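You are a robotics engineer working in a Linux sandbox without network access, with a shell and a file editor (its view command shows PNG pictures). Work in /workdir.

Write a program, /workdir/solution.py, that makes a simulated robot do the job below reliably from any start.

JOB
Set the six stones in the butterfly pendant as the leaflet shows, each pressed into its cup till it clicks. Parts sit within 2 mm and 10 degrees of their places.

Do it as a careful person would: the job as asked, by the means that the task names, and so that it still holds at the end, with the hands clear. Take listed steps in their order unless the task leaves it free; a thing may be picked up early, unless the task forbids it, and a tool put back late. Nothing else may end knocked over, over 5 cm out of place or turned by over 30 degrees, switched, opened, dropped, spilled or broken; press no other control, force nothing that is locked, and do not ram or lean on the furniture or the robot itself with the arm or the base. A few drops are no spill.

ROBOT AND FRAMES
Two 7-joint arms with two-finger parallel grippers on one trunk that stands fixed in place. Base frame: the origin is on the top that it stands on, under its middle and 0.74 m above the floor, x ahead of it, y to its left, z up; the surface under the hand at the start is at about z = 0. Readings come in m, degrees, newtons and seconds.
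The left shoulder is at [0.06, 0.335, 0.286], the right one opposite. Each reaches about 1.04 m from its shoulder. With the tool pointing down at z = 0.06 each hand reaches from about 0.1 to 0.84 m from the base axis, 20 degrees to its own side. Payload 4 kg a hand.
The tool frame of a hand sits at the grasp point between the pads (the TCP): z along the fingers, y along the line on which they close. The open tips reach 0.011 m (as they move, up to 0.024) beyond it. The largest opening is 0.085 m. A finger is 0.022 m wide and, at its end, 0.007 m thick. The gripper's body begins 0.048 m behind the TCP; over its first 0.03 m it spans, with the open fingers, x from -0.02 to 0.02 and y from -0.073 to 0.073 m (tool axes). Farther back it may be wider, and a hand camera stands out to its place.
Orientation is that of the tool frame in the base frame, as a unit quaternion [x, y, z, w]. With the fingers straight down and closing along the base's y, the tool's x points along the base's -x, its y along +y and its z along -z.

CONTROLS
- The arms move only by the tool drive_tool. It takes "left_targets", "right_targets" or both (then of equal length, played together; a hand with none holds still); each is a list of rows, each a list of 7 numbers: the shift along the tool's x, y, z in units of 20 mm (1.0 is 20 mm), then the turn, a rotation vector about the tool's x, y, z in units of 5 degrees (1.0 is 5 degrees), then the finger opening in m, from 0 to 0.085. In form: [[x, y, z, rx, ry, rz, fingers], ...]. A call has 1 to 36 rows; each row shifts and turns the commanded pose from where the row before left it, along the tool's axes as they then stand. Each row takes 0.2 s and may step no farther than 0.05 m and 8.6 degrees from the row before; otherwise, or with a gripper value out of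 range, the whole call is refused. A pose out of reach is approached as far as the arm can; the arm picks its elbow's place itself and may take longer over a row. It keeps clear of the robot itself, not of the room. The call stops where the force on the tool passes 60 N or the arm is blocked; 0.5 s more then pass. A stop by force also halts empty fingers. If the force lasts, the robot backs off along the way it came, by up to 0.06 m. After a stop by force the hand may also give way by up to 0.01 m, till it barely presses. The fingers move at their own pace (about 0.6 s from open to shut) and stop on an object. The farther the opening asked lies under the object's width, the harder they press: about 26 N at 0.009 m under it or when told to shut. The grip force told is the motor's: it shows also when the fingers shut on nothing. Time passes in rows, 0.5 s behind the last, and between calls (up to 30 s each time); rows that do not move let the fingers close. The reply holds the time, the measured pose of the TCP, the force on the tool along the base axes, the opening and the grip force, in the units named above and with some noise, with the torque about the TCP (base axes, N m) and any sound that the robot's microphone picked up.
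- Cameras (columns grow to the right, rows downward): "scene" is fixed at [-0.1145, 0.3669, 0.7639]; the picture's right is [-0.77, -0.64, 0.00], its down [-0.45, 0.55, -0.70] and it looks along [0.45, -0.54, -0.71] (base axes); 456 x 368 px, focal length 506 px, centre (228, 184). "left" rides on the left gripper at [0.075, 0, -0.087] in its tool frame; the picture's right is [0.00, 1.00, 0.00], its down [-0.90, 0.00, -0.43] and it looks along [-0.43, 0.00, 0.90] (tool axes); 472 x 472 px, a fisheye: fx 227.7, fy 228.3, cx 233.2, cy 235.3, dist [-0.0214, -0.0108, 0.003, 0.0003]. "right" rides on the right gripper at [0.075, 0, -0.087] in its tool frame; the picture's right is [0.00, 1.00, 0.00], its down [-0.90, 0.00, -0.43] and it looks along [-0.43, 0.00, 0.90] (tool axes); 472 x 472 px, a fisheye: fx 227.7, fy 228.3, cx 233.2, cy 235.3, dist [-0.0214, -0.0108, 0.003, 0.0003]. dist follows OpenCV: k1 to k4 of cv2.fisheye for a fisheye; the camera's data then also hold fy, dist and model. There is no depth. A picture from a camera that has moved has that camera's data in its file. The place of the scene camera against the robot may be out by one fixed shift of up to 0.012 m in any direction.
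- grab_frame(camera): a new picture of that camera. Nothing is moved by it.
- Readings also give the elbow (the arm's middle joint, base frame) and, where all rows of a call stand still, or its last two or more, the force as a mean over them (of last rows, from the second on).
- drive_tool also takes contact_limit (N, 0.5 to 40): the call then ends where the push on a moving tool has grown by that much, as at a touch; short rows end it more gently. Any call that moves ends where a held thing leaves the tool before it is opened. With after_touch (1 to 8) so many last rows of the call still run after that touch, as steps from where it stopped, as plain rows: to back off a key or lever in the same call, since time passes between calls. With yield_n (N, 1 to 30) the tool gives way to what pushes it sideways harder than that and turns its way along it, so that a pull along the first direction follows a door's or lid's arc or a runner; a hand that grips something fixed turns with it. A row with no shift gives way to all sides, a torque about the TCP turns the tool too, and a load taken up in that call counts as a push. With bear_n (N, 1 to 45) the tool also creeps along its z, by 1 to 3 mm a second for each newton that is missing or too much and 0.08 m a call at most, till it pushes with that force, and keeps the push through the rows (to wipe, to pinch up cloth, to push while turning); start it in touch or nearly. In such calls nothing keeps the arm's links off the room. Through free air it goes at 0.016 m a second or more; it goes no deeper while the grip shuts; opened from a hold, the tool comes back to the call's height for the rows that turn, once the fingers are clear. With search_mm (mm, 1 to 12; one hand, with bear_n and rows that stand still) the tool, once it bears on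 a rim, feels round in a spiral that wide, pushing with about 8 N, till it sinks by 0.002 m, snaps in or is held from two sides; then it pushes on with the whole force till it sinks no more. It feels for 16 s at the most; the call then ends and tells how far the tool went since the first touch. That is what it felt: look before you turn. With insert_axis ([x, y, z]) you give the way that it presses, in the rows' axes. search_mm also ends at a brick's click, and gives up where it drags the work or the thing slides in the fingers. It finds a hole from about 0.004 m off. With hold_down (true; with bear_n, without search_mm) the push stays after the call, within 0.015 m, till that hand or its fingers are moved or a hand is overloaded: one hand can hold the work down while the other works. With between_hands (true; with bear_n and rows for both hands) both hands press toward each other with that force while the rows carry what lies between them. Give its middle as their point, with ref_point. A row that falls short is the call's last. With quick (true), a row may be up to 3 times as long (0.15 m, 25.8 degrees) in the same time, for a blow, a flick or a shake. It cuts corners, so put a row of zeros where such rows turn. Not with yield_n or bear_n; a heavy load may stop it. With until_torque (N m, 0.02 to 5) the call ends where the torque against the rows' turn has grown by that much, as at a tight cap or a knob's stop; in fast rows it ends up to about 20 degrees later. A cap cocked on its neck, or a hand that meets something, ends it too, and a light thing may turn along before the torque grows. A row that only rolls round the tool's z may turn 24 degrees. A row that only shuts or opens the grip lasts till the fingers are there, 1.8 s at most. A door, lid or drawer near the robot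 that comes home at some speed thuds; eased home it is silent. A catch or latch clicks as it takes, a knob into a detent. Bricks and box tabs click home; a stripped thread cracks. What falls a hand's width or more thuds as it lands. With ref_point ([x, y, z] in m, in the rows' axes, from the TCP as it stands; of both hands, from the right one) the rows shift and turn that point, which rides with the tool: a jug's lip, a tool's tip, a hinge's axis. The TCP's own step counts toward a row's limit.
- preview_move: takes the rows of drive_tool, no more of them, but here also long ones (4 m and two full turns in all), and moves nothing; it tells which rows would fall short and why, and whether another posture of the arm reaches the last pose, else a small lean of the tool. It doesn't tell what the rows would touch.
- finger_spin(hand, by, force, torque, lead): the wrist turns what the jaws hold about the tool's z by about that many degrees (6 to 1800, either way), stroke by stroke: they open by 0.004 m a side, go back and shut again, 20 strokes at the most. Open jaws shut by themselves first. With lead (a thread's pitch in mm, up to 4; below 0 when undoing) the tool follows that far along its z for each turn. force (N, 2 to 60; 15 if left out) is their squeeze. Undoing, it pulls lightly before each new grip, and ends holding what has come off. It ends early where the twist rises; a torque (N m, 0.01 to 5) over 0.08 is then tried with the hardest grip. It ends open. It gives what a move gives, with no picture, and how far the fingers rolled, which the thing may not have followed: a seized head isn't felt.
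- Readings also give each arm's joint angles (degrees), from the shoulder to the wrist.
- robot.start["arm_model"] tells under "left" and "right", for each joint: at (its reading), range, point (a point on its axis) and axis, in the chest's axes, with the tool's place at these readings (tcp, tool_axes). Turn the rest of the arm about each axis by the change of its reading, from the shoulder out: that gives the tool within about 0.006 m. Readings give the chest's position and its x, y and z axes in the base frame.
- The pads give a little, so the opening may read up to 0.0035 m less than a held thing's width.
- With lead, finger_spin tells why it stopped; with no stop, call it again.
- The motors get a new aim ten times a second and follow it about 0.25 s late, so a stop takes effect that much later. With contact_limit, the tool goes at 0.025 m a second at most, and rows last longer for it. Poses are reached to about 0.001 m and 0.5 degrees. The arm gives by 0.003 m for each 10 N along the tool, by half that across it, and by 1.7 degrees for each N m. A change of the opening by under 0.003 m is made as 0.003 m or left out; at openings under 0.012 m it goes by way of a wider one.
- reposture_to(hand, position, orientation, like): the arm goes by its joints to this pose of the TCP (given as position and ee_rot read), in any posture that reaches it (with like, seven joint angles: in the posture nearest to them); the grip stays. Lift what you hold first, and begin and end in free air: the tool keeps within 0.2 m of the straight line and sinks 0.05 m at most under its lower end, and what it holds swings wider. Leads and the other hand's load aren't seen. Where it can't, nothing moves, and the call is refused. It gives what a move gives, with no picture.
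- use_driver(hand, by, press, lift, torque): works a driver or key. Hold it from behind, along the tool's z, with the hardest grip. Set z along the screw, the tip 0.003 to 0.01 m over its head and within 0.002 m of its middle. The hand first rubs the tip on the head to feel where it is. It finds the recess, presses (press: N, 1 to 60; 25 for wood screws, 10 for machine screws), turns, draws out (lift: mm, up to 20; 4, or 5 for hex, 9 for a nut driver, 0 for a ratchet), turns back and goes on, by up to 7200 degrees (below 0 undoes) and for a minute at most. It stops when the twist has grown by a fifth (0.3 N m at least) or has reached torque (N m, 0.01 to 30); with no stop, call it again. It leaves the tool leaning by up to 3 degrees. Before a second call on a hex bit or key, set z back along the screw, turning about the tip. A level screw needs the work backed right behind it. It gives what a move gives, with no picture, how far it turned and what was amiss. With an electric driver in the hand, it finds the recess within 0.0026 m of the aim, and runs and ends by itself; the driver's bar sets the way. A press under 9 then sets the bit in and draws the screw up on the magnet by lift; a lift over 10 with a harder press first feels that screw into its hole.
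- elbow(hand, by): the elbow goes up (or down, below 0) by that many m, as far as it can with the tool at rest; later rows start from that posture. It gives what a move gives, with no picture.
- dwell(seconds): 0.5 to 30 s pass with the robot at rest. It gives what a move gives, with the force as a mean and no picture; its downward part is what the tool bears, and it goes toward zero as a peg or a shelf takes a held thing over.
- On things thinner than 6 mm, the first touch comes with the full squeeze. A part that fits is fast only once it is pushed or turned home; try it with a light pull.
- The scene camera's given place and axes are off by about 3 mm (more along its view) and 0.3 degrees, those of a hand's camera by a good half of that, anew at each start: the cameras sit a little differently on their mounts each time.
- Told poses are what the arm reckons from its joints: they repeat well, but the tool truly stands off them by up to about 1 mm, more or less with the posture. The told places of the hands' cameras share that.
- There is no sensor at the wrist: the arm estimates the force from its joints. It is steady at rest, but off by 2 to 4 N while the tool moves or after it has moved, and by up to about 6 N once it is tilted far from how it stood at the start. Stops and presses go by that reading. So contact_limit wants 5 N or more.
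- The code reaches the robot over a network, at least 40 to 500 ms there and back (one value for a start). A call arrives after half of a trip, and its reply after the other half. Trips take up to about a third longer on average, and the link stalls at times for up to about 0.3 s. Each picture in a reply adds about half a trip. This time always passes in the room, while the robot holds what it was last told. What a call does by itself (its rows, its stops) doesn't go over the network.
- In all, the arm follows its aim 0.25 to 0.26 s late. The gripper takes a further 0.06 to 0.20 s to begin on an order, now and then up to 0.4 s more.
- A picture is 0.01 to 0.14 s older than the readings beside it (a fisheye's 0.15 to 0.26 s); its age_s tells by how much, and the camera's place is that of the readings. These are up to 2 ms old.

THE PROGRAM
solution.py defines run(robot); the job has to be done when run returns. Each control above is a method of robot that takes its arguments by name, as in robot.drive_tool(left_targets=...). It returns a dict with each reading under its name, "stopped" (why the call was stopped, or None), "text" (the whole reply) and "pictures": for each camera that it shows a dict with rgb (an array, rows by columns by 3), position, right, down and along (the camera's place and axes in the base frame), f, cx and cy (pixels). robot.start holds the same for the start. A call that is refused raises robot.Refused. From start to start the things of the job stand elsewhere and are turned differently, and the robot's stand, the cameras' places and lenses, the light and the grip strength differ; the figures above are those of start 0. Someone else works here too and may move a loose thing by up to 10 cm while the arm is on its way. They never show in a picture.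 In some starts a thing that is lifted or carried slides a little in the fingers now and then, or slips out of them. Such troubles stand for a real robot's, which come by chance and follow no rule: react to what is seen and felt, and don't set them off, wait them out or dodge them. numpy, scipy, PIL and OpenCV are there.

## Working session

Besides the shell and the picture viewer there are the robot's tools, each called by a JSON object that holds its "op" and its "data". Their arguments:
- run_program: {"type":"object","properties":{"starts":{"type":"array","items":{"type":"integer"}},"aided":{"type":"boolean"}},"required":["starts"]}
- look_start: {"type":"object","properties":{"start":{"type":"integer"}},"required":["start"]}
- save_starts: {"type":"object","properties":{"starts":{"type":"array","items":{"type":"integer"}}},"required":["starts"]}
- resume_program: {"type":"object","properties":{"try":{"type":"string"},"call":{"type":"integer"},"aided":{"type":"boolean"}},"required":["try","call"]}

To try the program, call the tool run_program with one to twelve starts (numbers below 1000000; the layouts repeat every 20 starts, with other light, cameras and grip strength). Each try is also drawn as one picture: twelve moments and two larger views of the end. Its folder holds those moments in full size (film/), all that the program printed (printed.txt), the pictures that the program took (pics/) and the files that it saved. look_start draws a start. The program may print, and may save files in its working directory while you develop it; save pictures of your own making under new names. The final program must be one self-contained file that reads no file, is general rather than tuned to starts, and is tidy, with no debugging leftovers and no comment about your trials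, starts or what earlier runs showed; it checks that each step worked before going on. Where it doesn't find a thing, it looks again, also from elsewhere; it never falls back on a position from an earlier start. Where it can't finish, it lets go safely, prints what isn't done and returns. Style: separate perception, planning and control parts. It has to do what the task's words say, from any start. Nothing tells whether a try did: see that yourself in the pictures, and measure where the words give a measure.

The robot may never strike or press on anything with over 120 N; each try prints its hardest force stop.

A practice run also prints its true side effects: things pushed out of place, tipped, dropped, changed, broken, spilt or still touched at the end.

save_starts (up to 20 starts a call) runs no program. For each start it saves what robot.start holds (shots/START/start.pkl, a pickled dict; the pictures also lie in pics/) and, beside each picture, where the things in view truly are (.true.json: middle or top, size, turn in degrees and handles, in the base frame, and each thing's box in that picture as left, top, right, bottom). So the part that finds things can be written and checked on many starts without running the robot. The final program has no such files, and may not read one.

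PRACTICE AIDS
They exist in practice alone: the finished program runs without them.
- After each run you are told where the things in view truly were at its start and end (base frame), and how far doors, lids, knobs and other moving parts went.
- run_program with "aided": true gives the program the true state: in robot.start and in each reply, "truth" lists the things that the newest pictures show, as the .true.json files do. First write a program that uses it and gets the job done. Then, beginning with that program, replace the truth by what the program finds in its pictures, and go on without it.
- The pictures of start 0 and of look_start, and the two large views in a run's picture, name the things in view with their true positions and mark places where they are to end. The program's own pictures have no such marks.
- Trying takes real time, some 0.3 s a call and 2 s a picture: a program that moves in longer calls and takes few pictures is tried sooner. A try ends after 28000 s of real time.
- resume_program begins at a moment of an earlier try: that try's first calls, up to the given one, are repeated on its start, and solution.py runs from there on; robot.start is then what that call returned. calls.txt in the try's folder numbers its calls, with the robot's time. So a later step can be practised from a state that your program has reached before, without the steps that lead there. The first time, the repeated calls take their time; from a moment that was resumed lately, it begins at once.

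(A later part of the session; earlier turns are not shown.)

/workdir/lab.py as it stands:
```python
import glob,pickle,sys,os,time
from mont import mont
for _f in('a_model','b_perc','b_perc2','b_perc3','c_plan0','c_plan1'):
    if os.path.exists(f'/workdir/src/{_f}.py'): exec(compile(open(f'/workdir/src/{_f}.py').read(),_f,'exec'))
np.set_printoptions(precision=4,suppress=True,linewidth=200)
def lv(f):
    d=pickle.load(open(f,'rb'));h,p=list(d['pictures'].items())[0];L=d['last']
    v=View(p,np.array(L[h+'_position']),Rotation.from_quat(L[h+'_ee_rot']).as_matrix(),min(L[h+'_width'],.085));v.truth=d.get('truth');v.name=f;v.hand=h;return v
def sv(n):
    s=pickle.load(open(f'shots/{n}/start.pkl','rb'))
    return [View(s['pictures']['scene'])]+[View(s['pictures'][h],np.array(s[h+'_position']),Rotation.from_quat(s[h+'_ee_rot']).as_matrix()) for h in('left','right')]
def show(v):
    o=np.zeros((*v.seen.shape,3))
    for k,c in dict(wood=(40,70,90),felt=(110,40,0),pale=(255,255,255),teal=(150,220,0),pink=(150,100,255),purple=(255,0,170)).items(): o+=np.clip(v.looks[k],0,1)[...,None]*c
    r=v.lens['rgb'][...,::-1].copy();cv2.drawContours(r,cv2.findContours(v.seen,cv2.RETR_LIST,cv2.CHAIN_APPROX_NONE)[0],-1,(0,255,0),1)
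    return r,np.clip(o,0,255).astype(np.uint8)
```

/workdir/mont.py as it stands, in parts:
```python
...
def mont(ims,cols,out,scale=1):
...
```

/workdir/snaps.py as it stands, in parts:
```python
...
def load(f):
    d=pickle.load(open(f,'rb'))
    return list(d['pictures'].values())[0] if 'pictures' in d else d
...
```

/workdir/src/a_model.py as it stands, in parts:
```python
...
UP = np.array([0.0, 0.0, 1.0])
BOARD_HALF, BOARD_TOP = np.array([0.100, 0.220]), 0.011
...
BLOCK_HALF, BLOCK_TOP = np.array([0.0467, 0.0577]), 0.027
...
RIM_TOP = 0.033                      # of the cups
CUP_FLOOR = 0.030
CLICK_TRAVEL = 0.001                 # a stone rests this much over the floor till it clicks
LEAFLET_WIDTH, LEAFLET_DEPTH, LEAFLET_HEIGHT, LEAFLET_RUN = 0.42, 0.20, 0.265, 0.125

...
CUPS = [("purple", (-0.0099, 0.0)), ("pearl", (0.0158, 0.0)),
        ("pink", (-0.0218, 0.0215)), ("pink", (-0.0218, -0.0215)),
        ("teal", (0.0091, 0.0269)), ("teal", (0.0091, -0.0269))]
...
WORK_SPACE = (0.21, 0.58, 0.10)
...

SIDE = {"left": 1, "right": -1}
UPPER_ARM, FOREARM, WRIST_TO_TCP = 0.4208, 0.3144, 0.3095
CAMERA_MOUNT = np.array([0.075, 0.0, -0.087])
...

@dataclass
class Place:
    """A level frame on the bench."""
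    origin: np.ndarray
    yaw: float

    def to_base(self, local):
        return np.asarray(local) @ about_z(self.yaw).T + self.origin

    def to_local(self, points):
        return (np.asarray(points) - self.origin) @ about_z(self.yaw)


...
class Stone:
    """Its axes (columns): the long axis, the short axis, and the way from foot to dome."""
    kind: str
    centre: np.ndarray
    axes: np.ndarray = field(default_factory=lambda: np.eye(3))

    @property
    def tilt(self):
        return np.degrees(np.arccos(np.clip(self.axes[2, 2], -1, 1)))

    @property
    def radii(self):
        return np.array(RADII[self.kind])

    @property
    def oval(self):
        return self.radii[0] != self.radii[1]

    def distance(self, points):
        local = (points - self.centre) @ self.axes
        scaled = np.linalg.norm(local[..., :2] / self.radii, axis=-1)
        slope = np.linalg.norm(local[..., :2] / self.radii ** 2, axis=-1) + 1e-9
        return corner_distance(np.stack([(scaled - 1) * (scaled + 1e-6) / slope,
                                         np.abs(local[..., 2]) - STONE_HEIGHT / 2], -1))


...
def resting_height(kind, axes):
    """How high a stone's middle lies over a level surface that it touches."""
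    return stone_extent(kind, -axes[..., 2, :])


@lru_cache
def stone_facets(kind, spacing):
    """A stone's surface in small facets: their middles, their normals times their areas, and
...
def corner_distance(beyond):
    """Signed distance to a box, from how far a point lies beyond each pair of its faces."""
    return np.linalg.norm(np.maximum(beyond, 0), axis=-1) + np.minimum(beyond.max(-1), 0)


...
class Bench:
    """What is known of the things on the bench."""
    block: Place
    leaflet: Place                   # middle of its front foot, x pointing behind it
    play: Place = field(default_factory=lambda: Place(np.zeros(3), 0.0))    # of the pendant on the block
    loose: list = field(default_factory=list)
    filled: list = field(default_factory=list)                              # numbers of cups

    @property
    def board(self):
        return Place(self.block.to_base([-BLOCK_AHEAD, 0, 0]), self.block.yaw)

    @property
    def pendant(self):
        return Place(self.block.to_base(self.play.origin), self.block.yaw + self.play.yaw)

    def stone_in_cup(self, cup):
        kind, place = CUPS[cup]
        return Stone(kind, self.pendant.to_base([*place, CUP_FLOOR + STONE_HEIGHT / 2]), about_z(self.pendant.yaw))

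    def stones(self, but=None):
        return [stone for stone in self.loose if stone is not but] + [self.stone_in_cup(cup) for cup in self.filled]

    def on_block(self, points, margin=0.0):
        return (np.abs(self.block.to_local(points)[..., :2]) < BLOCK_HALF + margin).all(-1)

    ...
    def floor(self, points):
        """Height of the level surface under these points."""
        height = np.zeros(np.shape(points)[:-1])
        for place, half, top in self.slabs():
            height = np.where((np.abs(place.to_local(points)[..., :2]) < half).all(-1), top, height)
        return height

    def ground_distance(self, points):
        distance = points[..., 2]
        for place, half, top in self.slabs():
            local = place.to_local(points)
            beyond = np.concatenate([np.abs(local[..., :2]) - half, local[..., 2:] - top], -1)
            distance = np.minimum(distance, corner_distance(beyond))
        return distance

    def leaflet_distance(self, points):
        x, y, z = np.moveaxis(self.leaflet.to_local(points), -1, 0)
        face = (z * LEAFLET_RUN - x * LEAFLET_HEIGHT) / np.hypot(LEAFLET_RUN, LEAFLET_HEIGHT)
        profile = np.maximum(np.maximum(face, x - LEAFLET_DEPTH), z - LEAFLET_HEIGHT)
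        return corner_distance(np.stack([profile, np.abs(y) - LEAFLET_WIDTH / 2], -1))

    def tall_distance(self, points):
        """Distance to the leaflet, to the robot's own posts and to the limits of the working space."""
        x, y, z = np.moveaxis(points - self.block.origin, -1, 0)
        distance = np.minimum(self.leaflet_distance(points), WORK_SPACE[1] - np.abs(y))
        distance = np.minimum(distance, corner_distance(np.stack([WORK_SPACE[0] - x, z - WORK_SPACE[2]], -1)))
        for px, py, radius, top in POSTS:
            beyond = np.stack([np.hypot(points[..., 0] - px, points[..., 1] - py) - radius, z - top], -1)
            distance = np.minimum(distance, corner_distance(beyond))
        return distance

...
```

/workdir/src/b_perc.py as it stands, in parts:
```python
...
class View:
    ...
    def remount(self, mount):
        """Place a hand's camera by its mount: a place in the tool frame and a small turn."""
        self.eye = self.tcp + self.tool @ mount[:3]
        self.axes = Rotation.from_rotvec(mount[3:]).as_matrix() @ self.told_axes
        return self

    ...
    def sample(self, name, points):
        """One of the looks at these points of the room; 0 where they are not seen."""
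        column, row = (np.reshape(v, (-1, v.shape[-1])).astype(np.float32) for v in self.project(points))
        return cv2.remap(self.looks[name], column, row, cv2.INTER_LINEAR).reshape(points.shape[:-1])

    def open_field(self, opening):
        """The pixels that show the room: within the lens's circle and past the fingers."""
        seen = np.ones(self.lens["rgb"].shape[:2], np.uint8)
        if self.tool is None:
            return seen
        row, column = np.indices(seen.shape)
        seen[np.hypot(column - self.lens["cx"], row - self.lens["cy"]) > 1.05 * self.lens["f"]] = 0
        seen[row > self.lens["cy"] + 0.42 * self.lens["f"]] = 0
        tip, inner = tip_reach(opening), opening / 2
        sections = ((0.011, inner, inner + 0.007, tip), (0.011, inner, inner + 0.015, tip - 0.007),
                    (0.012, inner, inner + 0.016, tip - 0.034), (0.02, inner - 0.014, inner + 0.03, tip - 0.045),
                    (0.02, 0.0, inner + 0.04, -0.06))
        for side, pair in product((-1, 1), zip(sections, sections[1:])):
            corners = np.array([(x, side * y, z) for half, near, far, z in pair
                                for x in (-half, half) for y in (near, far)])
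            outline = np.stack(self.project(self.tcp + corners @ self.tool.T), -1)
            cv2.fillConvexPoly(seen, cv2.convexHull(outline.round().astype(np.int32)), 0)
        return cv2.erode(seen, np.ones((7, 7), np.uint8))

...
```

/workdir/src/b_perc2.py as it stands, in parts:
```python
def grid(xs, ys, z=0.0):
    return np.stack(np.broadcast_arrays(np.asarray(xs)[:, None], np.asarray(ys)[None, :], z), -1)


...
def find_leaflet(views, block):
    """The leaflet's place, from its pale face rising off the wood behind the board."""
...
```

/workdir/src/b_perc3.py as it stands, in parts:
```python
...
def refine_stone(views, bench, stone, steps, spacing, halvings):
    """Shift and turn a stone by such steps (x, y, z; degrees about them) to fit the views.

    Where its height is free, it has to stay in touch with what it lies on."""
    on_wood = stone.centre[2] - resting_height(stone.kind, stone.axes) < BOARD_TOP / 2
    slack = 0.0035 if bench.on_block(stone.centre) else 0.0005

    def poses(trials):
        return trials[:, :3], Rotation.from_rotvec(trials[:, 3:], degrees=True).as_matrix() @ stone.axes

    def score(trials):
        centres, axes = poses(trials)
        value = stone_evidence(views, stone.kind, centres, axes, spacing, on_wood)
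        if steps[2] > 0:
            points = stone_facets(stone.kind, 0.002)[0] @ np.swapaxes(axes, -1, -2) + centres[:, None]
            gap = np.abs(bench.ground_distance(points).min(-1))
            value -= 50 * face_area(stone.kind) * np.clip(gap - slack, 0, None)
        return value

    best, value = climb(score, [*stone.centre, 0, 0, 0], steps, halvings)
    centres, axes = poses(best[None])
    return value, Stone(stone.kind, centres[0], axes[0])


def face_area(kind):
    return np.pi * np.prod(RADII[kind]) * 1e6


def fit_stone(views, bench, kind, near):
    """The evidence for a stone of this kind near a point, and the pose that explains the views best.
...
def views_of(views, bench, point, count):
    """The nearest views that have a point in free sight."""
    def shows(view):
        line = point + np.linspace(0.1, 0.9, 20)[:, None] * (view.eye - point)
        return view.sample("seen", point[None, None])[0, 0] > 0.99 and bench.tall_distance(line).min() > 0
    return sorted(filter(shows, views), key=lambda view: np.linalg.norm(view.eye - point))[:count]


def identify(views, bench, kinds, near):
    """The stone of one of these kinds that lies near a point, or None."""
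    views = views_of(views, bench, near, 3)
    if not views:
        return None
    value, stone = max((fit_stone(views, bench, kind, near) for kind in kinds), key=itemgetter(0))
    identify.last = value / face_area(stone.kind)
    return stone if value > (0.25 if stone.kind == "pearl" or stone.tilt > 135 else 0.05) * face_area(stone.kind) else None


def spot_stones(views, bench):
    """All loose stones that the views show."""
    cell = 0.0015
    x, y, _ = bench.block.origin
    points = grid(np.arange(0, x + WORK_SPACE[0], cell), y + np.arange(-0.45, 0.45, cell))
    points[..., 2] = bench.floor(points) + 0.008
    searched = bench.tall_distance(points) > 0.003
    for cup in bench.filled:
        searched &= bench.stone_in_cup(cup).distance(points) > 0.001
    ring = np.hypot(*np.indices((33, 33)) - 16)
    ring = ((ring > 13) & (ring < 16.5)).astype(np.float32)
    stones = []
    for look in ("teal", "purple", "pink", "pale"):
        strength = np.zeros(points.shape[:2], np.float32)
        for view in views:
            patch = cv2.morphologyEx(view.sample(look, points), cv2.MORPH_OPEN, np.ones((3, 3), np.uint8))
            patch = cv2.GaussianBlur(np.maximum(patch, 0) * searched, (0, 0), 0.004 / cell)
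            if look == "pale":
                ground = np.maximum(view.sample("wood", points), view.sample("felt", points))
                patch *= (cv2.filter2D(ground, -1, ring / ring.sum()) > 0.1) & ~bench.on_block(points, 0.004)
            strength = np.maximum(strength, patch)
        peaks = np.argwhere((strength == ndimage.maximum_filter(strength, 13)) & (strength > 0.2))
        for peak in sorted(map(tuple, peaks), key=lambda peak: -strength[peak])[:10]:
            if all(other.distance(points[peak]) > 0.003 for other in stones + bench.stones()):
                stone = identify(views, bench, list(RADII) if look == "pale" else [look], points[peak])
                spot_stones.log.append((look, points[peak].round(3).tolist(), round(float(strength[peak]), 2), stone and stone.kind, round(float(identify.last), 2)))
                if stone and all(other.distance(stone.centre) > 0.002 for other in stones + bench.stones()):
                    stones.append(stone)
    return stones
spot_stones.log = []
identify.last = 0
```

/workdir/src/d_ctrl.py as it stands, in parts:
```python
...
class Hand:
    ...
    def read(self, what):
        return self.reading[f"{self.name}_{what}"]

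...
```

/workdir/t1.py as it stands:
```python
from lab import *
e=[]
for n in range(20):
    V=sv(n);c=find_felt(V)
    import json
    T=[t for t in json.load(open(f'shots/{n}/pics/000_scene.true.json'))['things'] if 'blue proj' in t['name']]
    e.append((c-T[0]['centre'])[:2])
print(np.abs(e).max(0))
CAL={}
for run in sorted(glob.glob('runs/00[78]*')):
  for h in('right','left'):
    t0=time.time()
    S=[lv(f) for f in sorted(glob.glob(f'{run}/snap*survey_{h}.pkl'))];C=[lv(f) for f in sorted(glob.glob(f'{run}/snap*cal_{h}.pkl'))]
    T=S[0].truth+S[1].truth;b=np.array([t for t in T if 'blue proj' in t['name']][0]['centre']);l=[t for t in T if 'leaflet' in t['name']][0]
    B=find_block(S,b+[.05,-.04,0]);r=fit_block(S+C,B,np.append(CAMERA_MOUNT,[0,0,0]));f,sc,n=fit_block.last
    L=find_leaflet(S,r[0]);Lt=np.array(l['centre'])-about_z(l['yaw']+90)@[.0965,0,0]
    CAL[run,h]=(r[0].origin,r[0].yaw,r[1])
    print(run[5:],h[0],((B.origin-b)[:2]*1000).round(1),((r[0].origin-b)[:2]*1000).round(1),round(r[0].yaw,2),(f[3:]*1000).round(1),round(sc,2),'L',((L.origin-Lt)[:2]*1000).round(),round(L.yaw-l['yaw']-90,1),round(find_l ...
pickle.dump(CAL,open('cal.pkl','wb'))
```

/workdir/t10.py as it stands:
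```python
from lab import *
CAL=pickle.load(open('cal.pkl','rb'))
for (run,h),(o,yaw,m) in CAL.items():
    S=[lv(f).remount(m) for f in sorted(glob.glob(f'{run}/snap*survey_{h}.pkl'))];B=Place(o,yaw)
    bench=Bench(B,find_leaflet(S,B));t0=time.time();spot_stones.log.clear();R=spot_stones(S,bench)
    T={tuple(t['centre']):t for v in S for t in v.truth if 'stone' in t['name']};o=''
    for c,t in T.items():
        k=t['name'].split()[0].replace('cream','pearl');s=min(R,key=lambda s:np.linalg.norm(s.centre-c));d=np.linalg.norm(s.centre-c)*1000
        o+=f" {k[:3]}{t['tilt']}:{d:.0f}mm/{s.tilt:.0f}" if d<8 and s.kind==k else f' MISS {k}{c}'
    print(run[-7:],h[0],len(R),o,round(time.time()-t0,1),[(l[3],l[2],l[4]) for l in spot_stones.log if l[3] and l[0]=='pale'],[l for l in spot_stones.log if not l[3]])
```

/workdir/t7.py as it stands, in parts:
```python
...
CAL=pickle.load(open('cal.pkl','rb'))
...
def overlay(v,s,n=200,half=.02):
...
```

View /workdir/v/a.png

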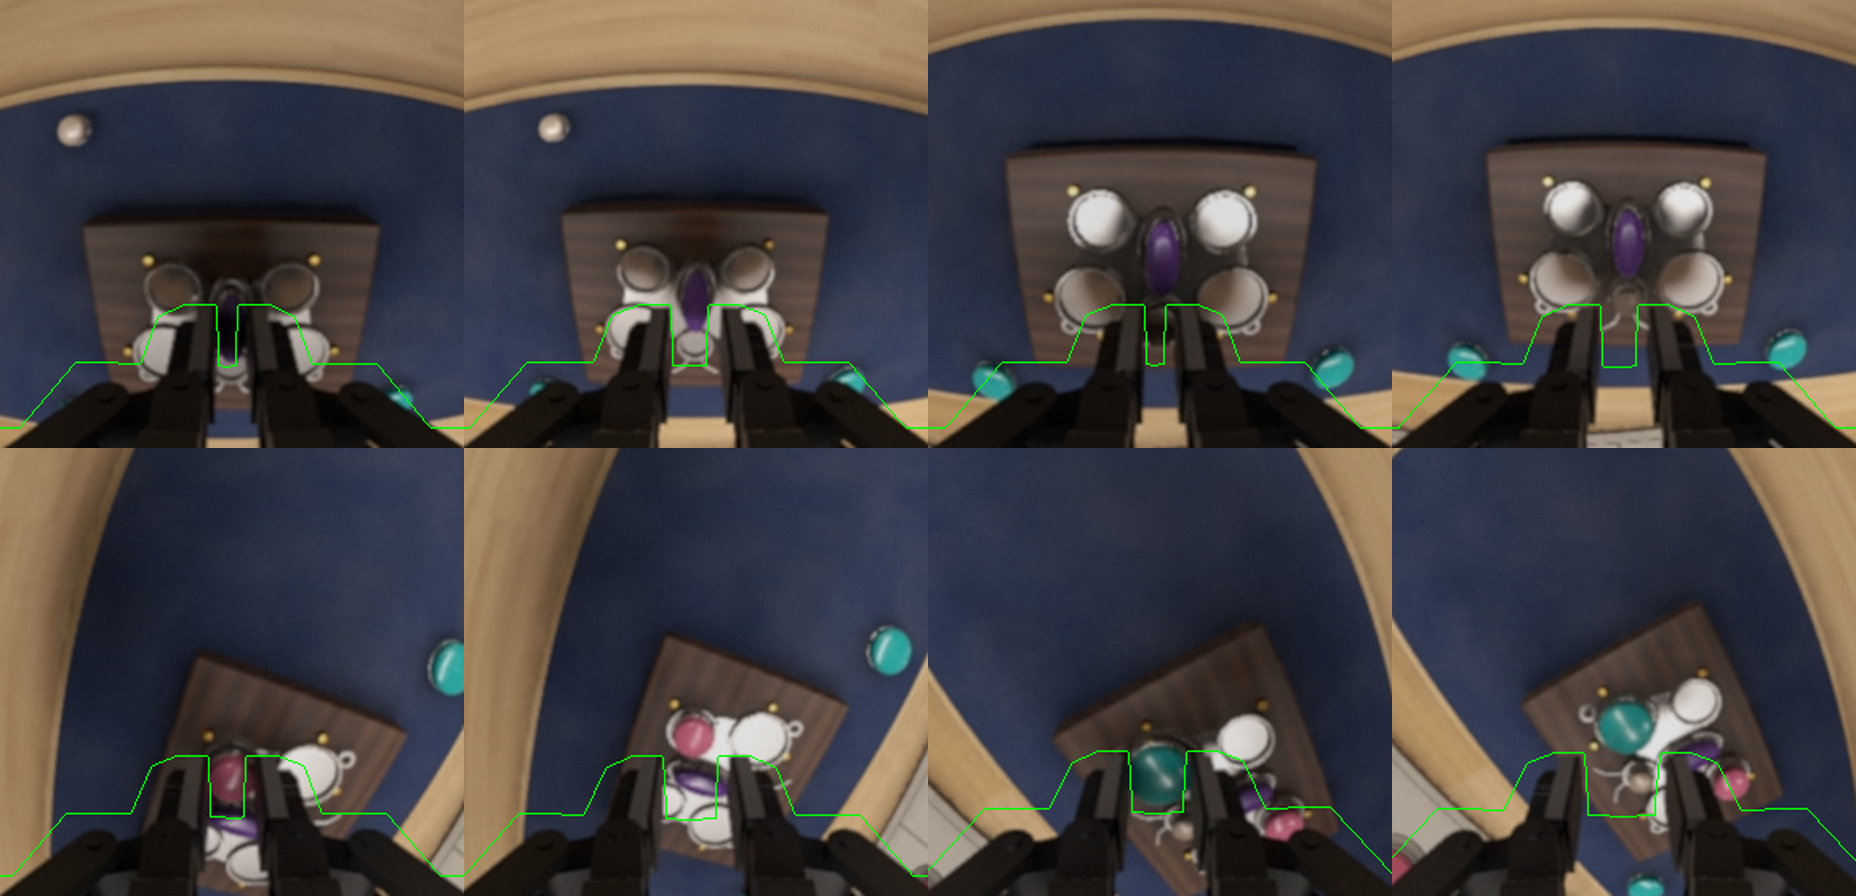

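```bash
cd /workdir && mkdir -p old && cp -r src old/src1 && python3 - <<'E'
import re
s=open('src/a_model.py').read()
s=s.replace('''CUP_FLOOR = 0.030
''','''CUP_FLOOR = 0.0303
''')
s=s.replace('''SIDE = {"left": 1, "right": -1}
''','''SIDE, OTHER = {"left": 1, "right": -1}, {"left": "right", "right": "left"}
''')
s=s.replace('''    def distance(self, points):
        local = (points - self.centre) @ self.axes
''','''    @property
    def base(self):
        return self.centre[2] - resting_height(self.kind, self.axes)

    def seen_from(self, tcp, tool):
        return Stone(self.kind, (self.centre - tcp) @ tool, tool.T @ self.axes)

    def carried_to(self, tcp, tool):
        return Stone(self.kind, tcp + tool @ self.centre, tool @ self.axes)

    def distance(self, points):
        local = (points - self.centre) @ self.axes
''')
s=s.replace('''    filled: list = field(default_factory=list)                              # numbers of cups
''','''    filled: list = field(default_factory=list)                              # numbers of cups
    idle: str = None                                                        # the hand that is parked
''')
s=s.replace('''    def stones(self, but=None):
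        return [stone for stone in self.loose if stone is not but] + [self.stone_in_cup(cup) for cup in self.filled]
''','''    def seated(self):
        return [self.stone_in_cup(cup) for cup in self.filled]

    def stones(self, but=None):
        return [stone for stone in self.loose if stone is not but] + self.seated()

    def due_cups(self):
        """The open cups of the leaflet's first step that isn't done."""
        cups = [cup for cup in range(len(CUPS)) if cup not in self.filled]
        return [cup for cup in cups if CUPS[cup][0] == CUPS[cups[0]][0]]

    def parking(self, hand):
        return np.array([0.35, self.block.origin[1] + 0.44 * SIDE[hand], 0.24, 60.0 * SIDE[hand], 0])
''')
s=s.replace('''            distance = np.minimum(distance, corner_distance(beyond))
        return distance

    def distance(self, points, but=None):''','''            distance = np.minimum(distance, corner_distance(beyond))
        if self.idle:
            aside, _, height = np.split(points - self.parking(self.idle)[:3], [2, 2], axis=-1)
            beyond = np.concatenate([np.linalg.norm(aside, axis=-1, keepdims=True) - 0.11, -0.02 - height], -1)
            distance = np.minimum(distance, corner_distance(beyond))
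        return distance

    def distance(self, points, but=None):''')
s=s.replace('''            aside, _, height = np.split(points - self.parking(self.idle)[:3], [2, 2], axis=-1)
            beyond = np.concatenate([np.linalg.norm(aside, axis=-1, keepdims=True) - 0.11, -0.02 - height], -1)
            distance = np.minimum(distance, corner_distance(beyond))
''','''            x, y, z = np.moveaxis(points - self.parking(self.idle)[:3], -1, 0)
            distance = np.minimum(distance, corner_distance(np.stack([np.hypot(x, y) - 0.11, -0.02 - z], -1)))
''')
s=s.replace('''Distance to the leaflet, to the robot's own posts and to the limits of the working space.''','''Distance to the leaflet, to the robot's own parts and to the limits of the working space.''')
s=s.replace('''@lru_cache
def hand_spheres''','''@dataclass
class Arm:
    """What the planner knows of an arm: the pose that it is in, and poses that have gone wrong."""
    name: str
    aim: np.ndarray
    shunned: list = field(default_factory=list)


@lru_cache
def hand_spheres''')
open('src/a_model.py','w').write(s)

s=open('src/b_perc.py').read()
s=s.replace('''    def open_field(self, opening):''','''    def blank_fixtures(self, bench):
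        """Forget what looks pale because it is the leaflet, the pendant, the robot or a thing far off."""
        height, width = self.seen.shape
        row, column = np.mgrid[0.5:height:2, 0.5:width:2]
        rays = self.rays(column, row) @ self.axes

        def at(level):
            return self.eye + rays * ((level - self.eye[2]) / np.minimum(rays[..., 2:], -0.01))

        hidden = (bench.tall_distance(at(0)) < 0.005) | bench.on_block(at(BOARD_TOP), 0.002)
        hidden |= bench.on_block(at(BLOCK_TOP), 0.002)
        for level in (0.04, 0.08, 0.12):
            hidden |= bench.tall_distance(at(level)) < 0.003
        free = cv2.resize(np.float32(~hidden), (width, height))
        self.looks.update({name: self.looks[name] * free for name in ("pale", "grey", "pure")})
        return self

    def open_field(self, opening):''')
open('src/b_perc.py','w').write(s)

s=open('src/b_perc3.py').read()
i=s.index('def identify(')
s=s[:i]+'''def identify(views, bench, kinds, near):
    """The stone of one of these kinds that lies near a point, or None."""
    views = views_of(views, bench, near, 3)
    fits = [fit_stone(views, bench, kind, near) for kind in kinds] if views else []
    fits = [(value, stone) for value, stone in fits if stone.distance(near * [1, 1, 0] + UP * stone.centre[2]) < 0.003]
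    if not fits:
        return None
    value, stone = max(fits, key=itemgetter(0))
    least = 0.25 if stone.kind == "pearl" or stone.tilt > 135 else 0.05
    identify.last = value / face_area(stone.kind)
    return stone if value > least * face_area(stone.kind) else None


def spot_stones(views, bench, middle, reach):
    """The loose stones that the views show within this reach of a point."""
    cell = 0.0015
    span = np.arange(-reach - 0.03, reach + 0.03, cell)
    xs = middle[0] + span
    points = grid(xs[(xs > -0.1) & (xs < bench.block.origin[0] + WORK_SPACE[0])], middle[1] + span)
    points[..., 2] = bench.floor(points) + 0.008
    searched = bench.tall_distance(points) > 0.003
    for stone in bench.seated():
        searched &= stone.distance(points) > 0.001
    within = np.linalg.norm((points - middle)[..., :2], axis=-1) < reach
    ring = np.hypot(*np.indices((33, 33)) - 16)
    ring = ((ring > 13) & (ring < 16.5)).astype(np.float32)
    kinds = {kind for cup, (kind, _) in enumerate(CUPS) if cup not in bench.filled}
    stones = []
    for look in [kind for kind in ("teal", "purple", "pink") if kind in kinds] + ["pale"]:
        strength = np.zeros(points.shape[:2], np.float32)
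        for view in views:
            patch = cv2.morphologyEx(view.sample(look, points), cv2.MORPH_OPEN, np.ones((3, 3), np.uint8))
            patch = cv2.GaussianBlur(np.maximum(patch, 0) * searched, (0, 0), 0.004 / cell)
            if look == "pale":
                ground = np.maximum(view.sample("wood", points), view.sample("felt", points))
                patch *= cv2.filter2D(ground, -1, ring / ring.sum()) > 0.1
            strength = np.maximum(strength, patch)
        peaks = np.argwhere((strength == ndimage.maximum_filter(strength, 13)) & (strength > 0.2) & within)
        for peak in sorted(map(tuple, peaks), key=lambda peak: -strength[peak])[:10]:
            if all(other.distance(points[peak]) > 0.003 for other in stones):
                stone = identify(views, bench, sorted(kinds) if look == "pale" else [look], points[peak])
                spot_stones.log.append((look, points[peak].round(3).tolist(), round(float(strength[peak]), 2), stone and stone.kind, round(float(identify.last), 2)))
                if stone and all(other.distance(stone.centre) > 0.002 for other in stones + bench.seated()):
                    stones.append(stone)
    return stones
spot_stones.log = []
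identify.last = 0
'''
s=s.replace("on_wood = stone.centre[2] - resting_height(stone.kind, stone.axes) < BOARD_TOP / 2","on_wood = stone.base < BOARD_TOP / 2")
open('src/b_perc3.py','w').write(s)
s=open('t10.py').read()
s=s.replace("R=spot_stones(S,bench)","S=[v.blank_fixtures(bench) for v in S];R=spot_stones(S,bench,o,.45)")
open('t10.py','w').write(s)
E
python3 t10.py | cut -c1-420
```

```text
_start6 r 8  pur0:1mm/0 pea90:1mm/0 tea0:1mm/0 tea180:1mm/180 pin0:1mm/0 pin0:1mm/0 6.5 [('teal', 0.99, 0.37), ('pearl', 0.61, 0.83), ('pearl', 0.42, 0.3), ('pearl', 0.28, 0.91)] [('pink', [0.525, 0.074, 0.008], 0.47, None, 0.99), ('pale', [0.531, -0.389, 0.008], 0.44, None, 0.83), ('pale', [0.53, 0.109, 0.008], 0.26, None, 0.09)]
_start6 l 8  pur0:1mm/0 pea90:1mm/0 tea0:1mm/0 tea180:1mm/180 pin0:1mm/0 pin0:1mm/0 6.5 [('teal', 0.99, 0.37), ('pearl', 0.64, 0.85), ('pearl', 0.52, 0.33), ('pearl', 0.27, 0.88)] [('pink', [0.524, 0.073, 0.008], 0.43, None, 0.97), ('pale', [0.53, 0.108, 0.008], 0.33, None, 0.04), ('pale', [0.53, -0.387, 0.008], 0.28, None, 0.04)]
start13 r 7  pur90:2mm/90 pea0:1mm/90 tea0:1mm/0 tea0:1mm/0 pin0:1mm/0 pin0:1mm/0 6.1 [('pearl', 0.63, 0.89), ('pearl', 0.34, 0.36)] [('teal', [0.443, -0.129, 0.008], 0.28, None, 0.95), ('pale', [0.433, -0.173, 0.008], 0.35, None, 0.12), ('pale', [0.392, -0.141, 0.008], 0.25, None, 0.36)]
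start13 l 7  pur90:2mm/90 pea0:1mm/90 tea0:1mm/0 tea0:1mm/0 pin0:1mm/0 pin0:1mm/0 5.5 [('pearl', 0.61, 0.84), ('pearl', 0.3, 0.58)] [('teal', [0.444, -0.131, 0.008], 0.29, None, 0.94), ('pale', [0.378, -0.125, 0.008], 0.28, None, 0.58), ('pale', [0.394, -0.143, 0.008], 0.26, None, 0.58)]
start14 r 6  pur0:1mm/0 pea0:1mm/0 tea0:1mm/0 tea53:2mm/53 pin0:1mm/0 pin0:1mm/0 7.6 [('pearl', 0.55, 0.83)] [('pink', [0.526, 0.133, 0.008], 0.41, None, 0.96), ('pale', [0.481, 0.121, 0.008], 0.49, None, 0.83), ('pale', [0.529, 0.167, 0.008], 0.28, None, 0.03), ('pale', [0.502, 0.148, 0.008], 0.21, None, 0.03)]
start14 l 7  pur0:2mm/0 pea0:2mm/0 tea0:2mm/0 tea53:2mm/53 pin0:1mm/0 pin0:2mm/0 6.4 [('pearl', 0.53, 0.8), ('pearl', 0.39, 0.28)] [('pink', [0.526, 0.134, 0.008], 0.31, None, 0.97), ('pale', [0.531, 0.17, 0.008], 0.22, None, 0.28)]
start15 r 8  pur0:1mm/0 pea0:1mm/180 tea0:1mm/0 tea0:1mm/0 pin60:4mm/90 pin0:1mm/0 5.8 [('pearl', 0.81, 1.02), ('pearl', 0.58, 0.52), ('pearl', 0.2, 0.86)] [('pink', [0.403, 0.175, 0.008], 0.21, None, 0.2), ('pale', [0.43, -0.277, 0.008], 0.35, None, 0.52), ('pale', [0.431, 0.236, 0.008], 0.29, None, 0.52)]
start15 l 8  pur0:1mm/0 pea0:1mm/90 tea0:1mm/0 tea0:1mm/0 pin60:3mm/90 pin0:2mm/0 6.6 [('pearl', 0.83, 1.04), ('pearl', 0.59, 0.41), ('pearl', 0.21, 0.81)] [('pale', [0.431, -0.275, 0.008], 0.55, None, 0.41), ('pale', [0.431, 0.24, 0.008], 0.5, None, 0.41), ('pale', [0.298, 0.139, 0.019], 0.37, None, -0.15)]
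start17 r 8  pur0:1mm/0 pea0:2mm/0 tea180:1mm/180 tea0:1mm/0 pin0:1mm/0 pin0:1mm/0 7.6 [('teal', 0.99, 0.41), ('pearl', 0.59, 0.83), ('pearl', 0.51, 0.36), ('pearl', 0.3, 0.77)] [('purple', [0.308, 0.259, 0.008], 0.84, None, 0.82), ('pink', [0.484, 0.329, 0.008], 0.34, None, 1.0)]
start17 l 7  pur0:1mm/0 pea0:3mm/0 tea180:1mm/180 tea0:1mm/0 pin0:1mm/0 pin0:1mm/0 8.1 [('teal', 0.99, 0.42), ('pearl', 0.64, 0.89), ('pearl', 0.45, 0.84)] [('purple', [0.308, 0.259, 0.008], 0.82, None, 0.82), ('pale', [0.481, -0.128, 0.008], 0.4, None, 0.84), ('pale', [0.484, 0.358, 0.008], 0.25, None, 0.84)]
start18 r 7  pur0:1mm/0 pea90:1mm/0 tea0:1mm/0 tea0:1mm/0 pin0:1mm/0 pin0:1mm/0 6.2 [('pearl', 0.62, 0.87), ('pearl', 0.26, 0.27)] [('pink', [0.192, -0.238, 0.008], 0.76, None, 0.94), ('pink', [0.475, 0.138, 0.008], 0.31, None, 0.94), ('pale', [0.48, 0.171, 0.008], 0.26, None, 0.08)]
start18 l 6  pur0:1mm/0 pea90:1mm/0 tea0:1mm/0 tea0:1mm/0 pin0:1mm/0 pin0:1mm/0 5.3 [('pearl', 0.6, 0.85)] [('pink', [0.192, -0.238, 0.008], 0.74, None, 0.93), ('pink', [0.475, 0.138, 0.008], 0.26, None, 0.93), ('pale', [0.432, 0.132, 0.008], 0.26, None, -0.01)]
_start4 r 7  pur0:1mm/0 pea0:1mm/0 tea39:1mm/40 tea35:1mm/36 pin54:6mm/90 pin0:1mm/0 10.0 [('pearl', 0.77, 1.04), ('pearl', 0.36, 0.29), ('pearl', 0.35, 0.38), ('pearl', 0.21, 0.26)] [('pink', [0.53, 0.217, 0.008], 0.22, None, 0.13), ('pale', [0.531, 0.247, 0.008], 0.3, None, 0.04)]
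_start4 l 6  pur0:1mm/0 pea0:1mm/0 tea39:1mm/40 tea35:0mm/36 pin54:6mm/90 pin0:1mm/0 8.1 [('pearl', 0.8, 1.11), ('pearl', 0.26, 0.35)] [('pale', [0.307, 0.298, 0.019], 0.27, None, -0.19), ('pale', [0.497, 0.228, 0.008], 0.21, None, 0.35)]
```

```bash
cd /workdir && cat > t12.py <<'E'
from t7 import *
ims=[]
for (run,h),(o,yaw,m) in list(CAL.items())[::2]:
    S=[lv(f).remount(m) for f in sorted(glob.glob(f'{run}/snap*survey_{h}.pkl'))];B=Place(o,yaw)
    bench=Bench(B,find_leaflet(S,B));S=[v.blank_fixtures(bench) for v in S];R=spot_stones(S,bench,o,.45)
    T=[np.array(t['centre']) for v in S for t in v.truth if 'stone' in t['name']]
    for s in R:
        if min(np.linalg.norm(s.centre-c) for c in T)>.008:
            print(run,s.kind,s.centre,round(s.tilt),bench.leaflet.to_local(s.centre))
            ims+=[overlay(v,s,half=.04) for v in S]
    if 'start15' in run: mont([x for v in S for x in show(v)],4,'v/b.png')
mont(ims,8,'v/a.png')
E
python3 t12.py
```

```text
runs/007_start6 pearl [0.4819 0.0659 0.006 ] 90 [0.0055 0.2114 0.006 ]
runs/007_start6 pearl [ 0.5099 -0.361   0.006 ] 90 [ 0.0131 -0.2164  0.006 ]
runs/008_start13 pearl [ 0.3747 -0.1102  0.006 ] 90 [ 0.0079 -0.2107  0.006 ]
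runs/008_start15 pearl [0.3643 0.1556 0.006 ] 90 [0.009  0.2133 0.006 ]
runs/008_start15 pearl [0.4162 0.2155 0.006 ] 90 [0.0683 0.2658 0.006 ]
runs/008_start17 pearl [ 0.4682 -0.1149  0.006 ] 90 [ 0.0053 -0.2118  0.006 ]
runs/008_start17 pearl [0.4471 0.3136 0.006 ] 90 [0.0143 0.2172 0.006 ]
runs/008_start18 pearl [0.4338 0.1287 0.006 ] 90 [0.0102 0.2112 0.006 ]
runs/008_start4 pearl [0.4887 0.2073 0.0055] 180 [0.0114 0.2107 0.0055]
```

View /workdir/v/a.png

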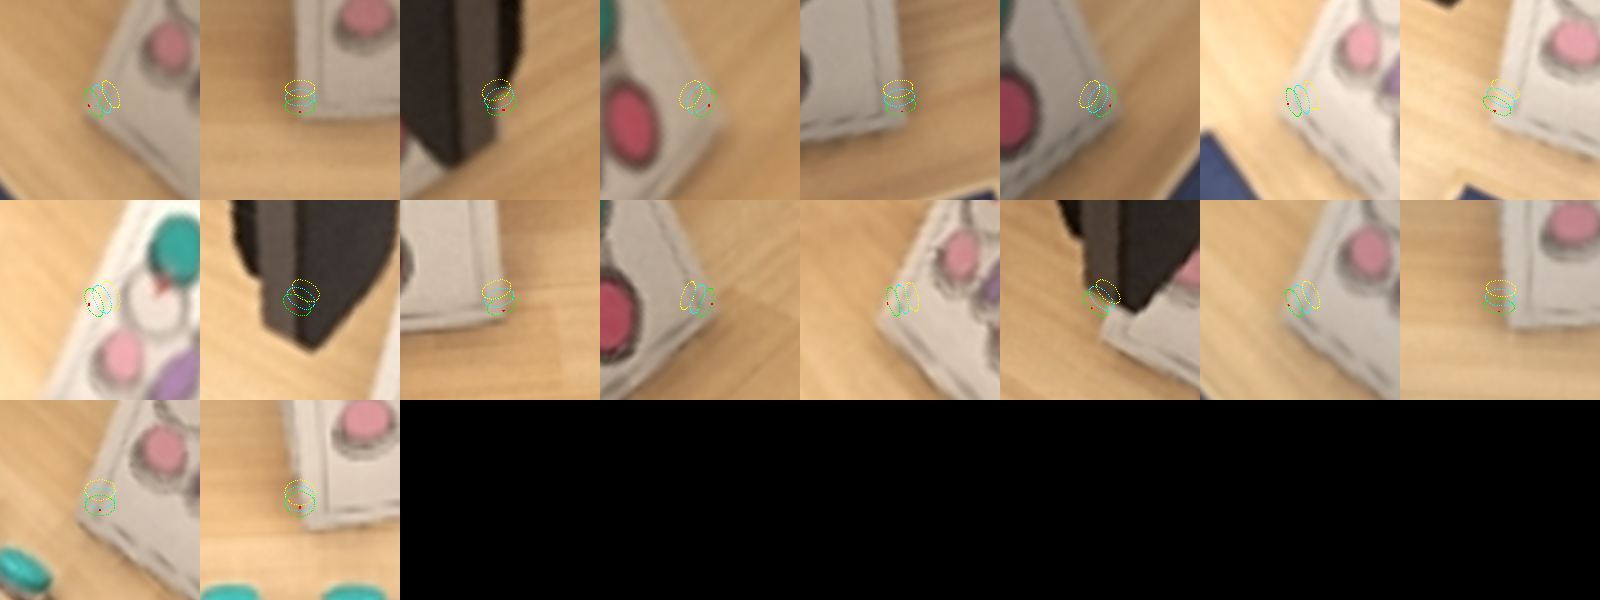

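```bash
cd /workdir && python3 - <<'E'
import json
for n in (0,6,13): print([t for t in json.load(open(f'shots/{n}/pics/000_scene.true.json'))['things'] if 'leaflet' in t['name']])
s=open('src/b_perc.py').read()
s=s.replace('''        hidden = (bench.tall_distance(at(0)) < 0.005) | bench.on_block(at(BOARD_TOP), 0.002)
        hidden |= bench.on_block(at(BLOCK_TOP), 0.002)
        for level in (0.04, 0.08, 0.12):
            hidden |= bench.tall_distance(at(level)) < 0.003
''','''        hidden = bench.on_block(at(BOARD_TOP), 0.002) | bench.on_block(at(BLOCK_TOP), 0.002)
        for level in np.arange(0, 0.15, 0.02):
            hidden |= bench.tall_distance(at(level)) < 0.006
''').replace("np.mgrid[0.5:height:2, 0.5:width:2]","np.mgrid[1.5:height:4, 1.5:width:4]")
open('src/b_perc.py','w').write(s)
s=open('src/a_model.py').read()
s=s.replace("= 0.42, 0.20, 0.265, 0.125","= 0.435, 0.20, 0.265, 0.125")
open('src/a_model.py','w').write(s)
s=open('src/b_perc3.py').read()
s=s.replace('''least = 0.25 if stone.kind == "pearl" or stone.tilt > 135 else 0.05''','''least = 0.4 if stone.kind == "pearl" else 0.2 if stone.tilt > 135 else 0.05''')
open('src/b_perc3.py','w').write(s)
E
python3 t1.py | cut -c1-200; python3 t10.py | cut -c1-320
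```

```text
[{'name': 'pendant leaflet', 'centre': [0.532, -0.015, 0.133], 'size': [0.42, 0.193, 0.265], 'yaw': -84.0, 'tilt': 0, 'foot_top_z': [0.0, 0.265], 'box': [0, 38, 205, 289]}]
[{'name': 'pendant leaflet', 'centre': [0.581, -0.138, 0.133], 'size': [0.42, 0.193, 0.265], 'yaw': -87.0, 'tilt': 0, 'foot_top_z': [0.0, 0.265], 'box': [208, 38, 370, 202]}]
[{'name': 'pendant leaflet', 'centre': [0.492, 0.083, 0.133], 'size': [0.42, 0.193, 0.265], 'yaw': -99.0, 'tilt': 0, 'foot_top_z': [0.0, 0.265], 'box': [270, 35, 456, 284]}]
[0.0025 0.0075]
007_start6 r [4.4 1.7] [ 4.8 -0. ] -0.02 [ -0.2  -2.7  74.5  -1.5 -87.9   1.8  -2.9   2.3] 0.54 L [ 2. -6.] 0.0 0.67 1.2
007_start6 l [6.  0.4] [4.9 0.4] 0.06 [ -0.3  -2.4  75.2   0.6 -88.2  -1.   -1.3   1.3] 0.66 L [ 3. -4.] -0.0 0.67 1.0
008_start13 r [ 4.1 -0.2] [4.7 0.5] 0.09 [ -0.2  -2.1  75.9   1.1 -84.    3.7   0.2   1.4] 0.63 L [4. 7.] -0.1 0.67 1.0
008_start13 l [ 5.  -0.7] [5.  0.2] 0.08 [ -0.5  -1.3  75.6   1.9 -85.9   3.7   0.5   2.2] 0.58 L [4. 7.] -0.2 0.67 0.9
008_start14 r [3.7 2.5] [ 4.3 -0.1] -0.1 [ -0.3  -1.8  75.5  -1.3 -87.8   2.8   2.3  -4.1] 0.7 L [ 3. -2.] -0.3 0.67 1.0
008_start14 l [4.6 1.6] [5.5 1.3] 0.16 [ -0.2  -2.   74.7  -0.3 -89.5   3.7  -6.7   2.9] 0.6 L [3. 7.] -0.1 0.67 1.0
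008_start15 r [ 5.9 -0.5] [ 4.9 -0.1] 0.05 [ -0.2  -2.2  76.   -0.4 -88.1   1.8  -0.3   1.3] 0.7 L [ 4. -5.] 0.5 0.66 0.9
008_start15 l [2.  1.4] [4.7 0.3] 0.16 [ -0.6  -2.2  73.8  -0.3 -85.8   3.4  -1.8   1.8] 0.5 L [2. 5.] 0.6 0.67 0.9
008_start17 r [ 5.8 -0.2] [5.6 0.2] -0.02 [ -0.5  -1.3  75.1   0.1 -84.3   2.   -1.6  -5.3] 0.69 L [3. 7.] -0.1 0.67 1.0
008_start17 l [ 5.6 -1.4] [5.9 0.1] 0.06 [ -0.1  -2.9  74.3   1.6 -85.2   0.5  -0.9  -1.6] 0.65 L [3. 7.] 0.0 0.67 0.9
008_start18 r [ 5.  -2.4] [4.8 0.3] 0.13 [ -0.2  -2.2  75.3   0.3 -90.5   2.   -2.7   1.6] 0.51 L [ 3. -4.] 0.6 0.66 0.9
008_start18 l [ 5.1 -1.3] [4.7 0.2] 0.02 [ -0.4  -2.4  75.3   0.5 -87.2   2.7  -1.9  -4. ] 0.55 L [ 3. -0.] 0.5 0.66 1.0
008_start4 r [ 4.9 -2.9] [ 4.9 -0.1] -0.05 [ -0.5  -1.7  74.5   0.5 -88.5   0.   -1.8  -2.3] 0.53 L [ 4. -8.] 0.3 0.66 0.9
008_start4 l [ 4.1 -0.7] [5.4 0. ] -0.02 [ -0.1  -1.7  74.9   0.2 -83.7   4.7   0.   -3. ] 0.58 L [ 5. -8.] 0.4 0.66 0.9
_start6 r 6  pur0:1mm/0 pea90:1mm/0 tea0:1mm/0 tea180:1mm/180 pin0:1mm/0 pin0:1mm/0 2.8 [('teal', 0.99, 0.37), ('pearl', 0.61, 0.83)] [('pink', [0.527, 0.077, 0.008], 0.35, None, 0.99)]
_start6 l 6  pur0:1mm/0 pea90:1mm/0 tea0:1mm/0 tea180:1mm/180 pin0:1mm/0 pin0:1mm/0 2.7 [('teal', 0.99, 0.37), ('pearl', 0.64, 0.85)] []
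start13 r 6  pur90:2mm/90 pea0:1mm/90 tea0:1mm/0 tea0:1mm/0 pin0:1mm/0 pin0:1mm/0 2.7 [('pearl', 0.63, 0.89)] [('teal', [0.443, -0.131, 0.008], 0.25, None, 0.95)]
start13 l 6  pur90:2mm/90 pea0:1mm/90 tea0:1mm/0 tea0:1mm/0 pin0:1mm/0 pin0:1mm/0 2.6 [('pearl', 0.61, 0.84)] [('teal', [0.444, -0.131, 0.008], 0.29, None, 0.94)]
start14 r 6  pur0:1mm/0 pea0:1mm/0 tea0:1mm/0 tea53:2mm/53 pin0:1mm/0 pin0:1mm/0 3.8 [('pearl', 0.55, 0.83)] [('pink', [0.528, 0.134, 0.008], 0.35, None, 0.96)]
start14 l 6  pur0:2mm/0 pea0:2mm/0 tea0:2mm/0 tea53:2mm/53 pin0:1mm/0 pin0:2mm/0 3.7 [('pearl', 0.53, 0.8)] []
start15 r 6  pur0:1mm/0 pea0:1mm/180 tea0:1mm/0 tea0:1mm/0 pin60:4mm/90 pin0:1mm/0 2.0 [('pearl', 0.81, 1.02)] [('pink', [0.403, 0.175, 0.008], 0.21, None, 0.2)]
start15 l 6  pur0:1mm/0 pea0:1mm/90 tea0:1mm/0 tea0:1mm/0 pin60:3mm/90 pin0:2mm/0 2.6 [('pearl', 0.83, 1.04)] [('pale', [0.298, 0.139, 0.019], 0.37, None, -0.15)]
start17 r 6  pur0:1mm/0 pea0:2mm/0 tea180:1mm/180 tea0:1mm/0 pin0:1mm/0 pin0:1mm/0 5.4 [('teal', 0.99, 0.41), ('pearl', 0.59, 0.83)] [('purple', [0.308, 0.259, 0.008], 0.84, None, 0.82), ('pink', [0.485, 0.331, 0.008], 0.34, None, 1.0)]
start17 l 6  pur0:1mm/0 pea0:3mm/0 tea180:1mm/180 tea0:1mm/0 pin0:1mm/0 pin0:1mm/0 5.3 [('teal', 0.99, 0.42), ('pearl', 0.64, 0.89)] [('purple', [0.308, 0.259, 0.008], 0.82, None, 0.82)]
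start18 r 6  pur0:1mm/0 pea90:1mm/0 tea0:1mm/0 tea0:1mm/0 pin0:1mm/0 pin0:1mm/0 3.7 [('pearl', 0.62, 0.87)] [('pink', [0.192, -0.238, 0.008], 0.76, None, 0.94)]
start18 l 6  pur0:1mm/0 pea90:1mm/0 tea0:1mm/0 tea0:1mm/0 pin0:1mm/0 pin0:1mm/0 3.8 [('pearl', 0.6, 0.85)] [('pink', [0.192, -0.238, 0.008], 0.74, None, 0.93)]
_start4 r 6  pur0:1mm/0 pea0:1mm/0 tea39:1mm/40 tea35:1mm/36 pin54:6mm/90 pin0:1mm/0 4.6 [('pearl', 0.78, 1.04)] [('pale', [0.422, 0.19, 0.019], 0.35, None, 0.38)]
_start4 l 6  pur0:1mm/0 pea0:1mm/0 tea39:1mm/40 tea35:0mm/36 pin54:6mm/90 pin0:1mm/0 7.0 [('pearl', 0.8, 1.11)] [('pink', [0.53, 0.219, 0.008], 0.2, None, 0.12), ('pale', [0.307, 0.298, 0.019], 0.27, None, -0.19), ('pale', [0.422, 0.19, 0.019], 0.26, None, 0.35)]
```

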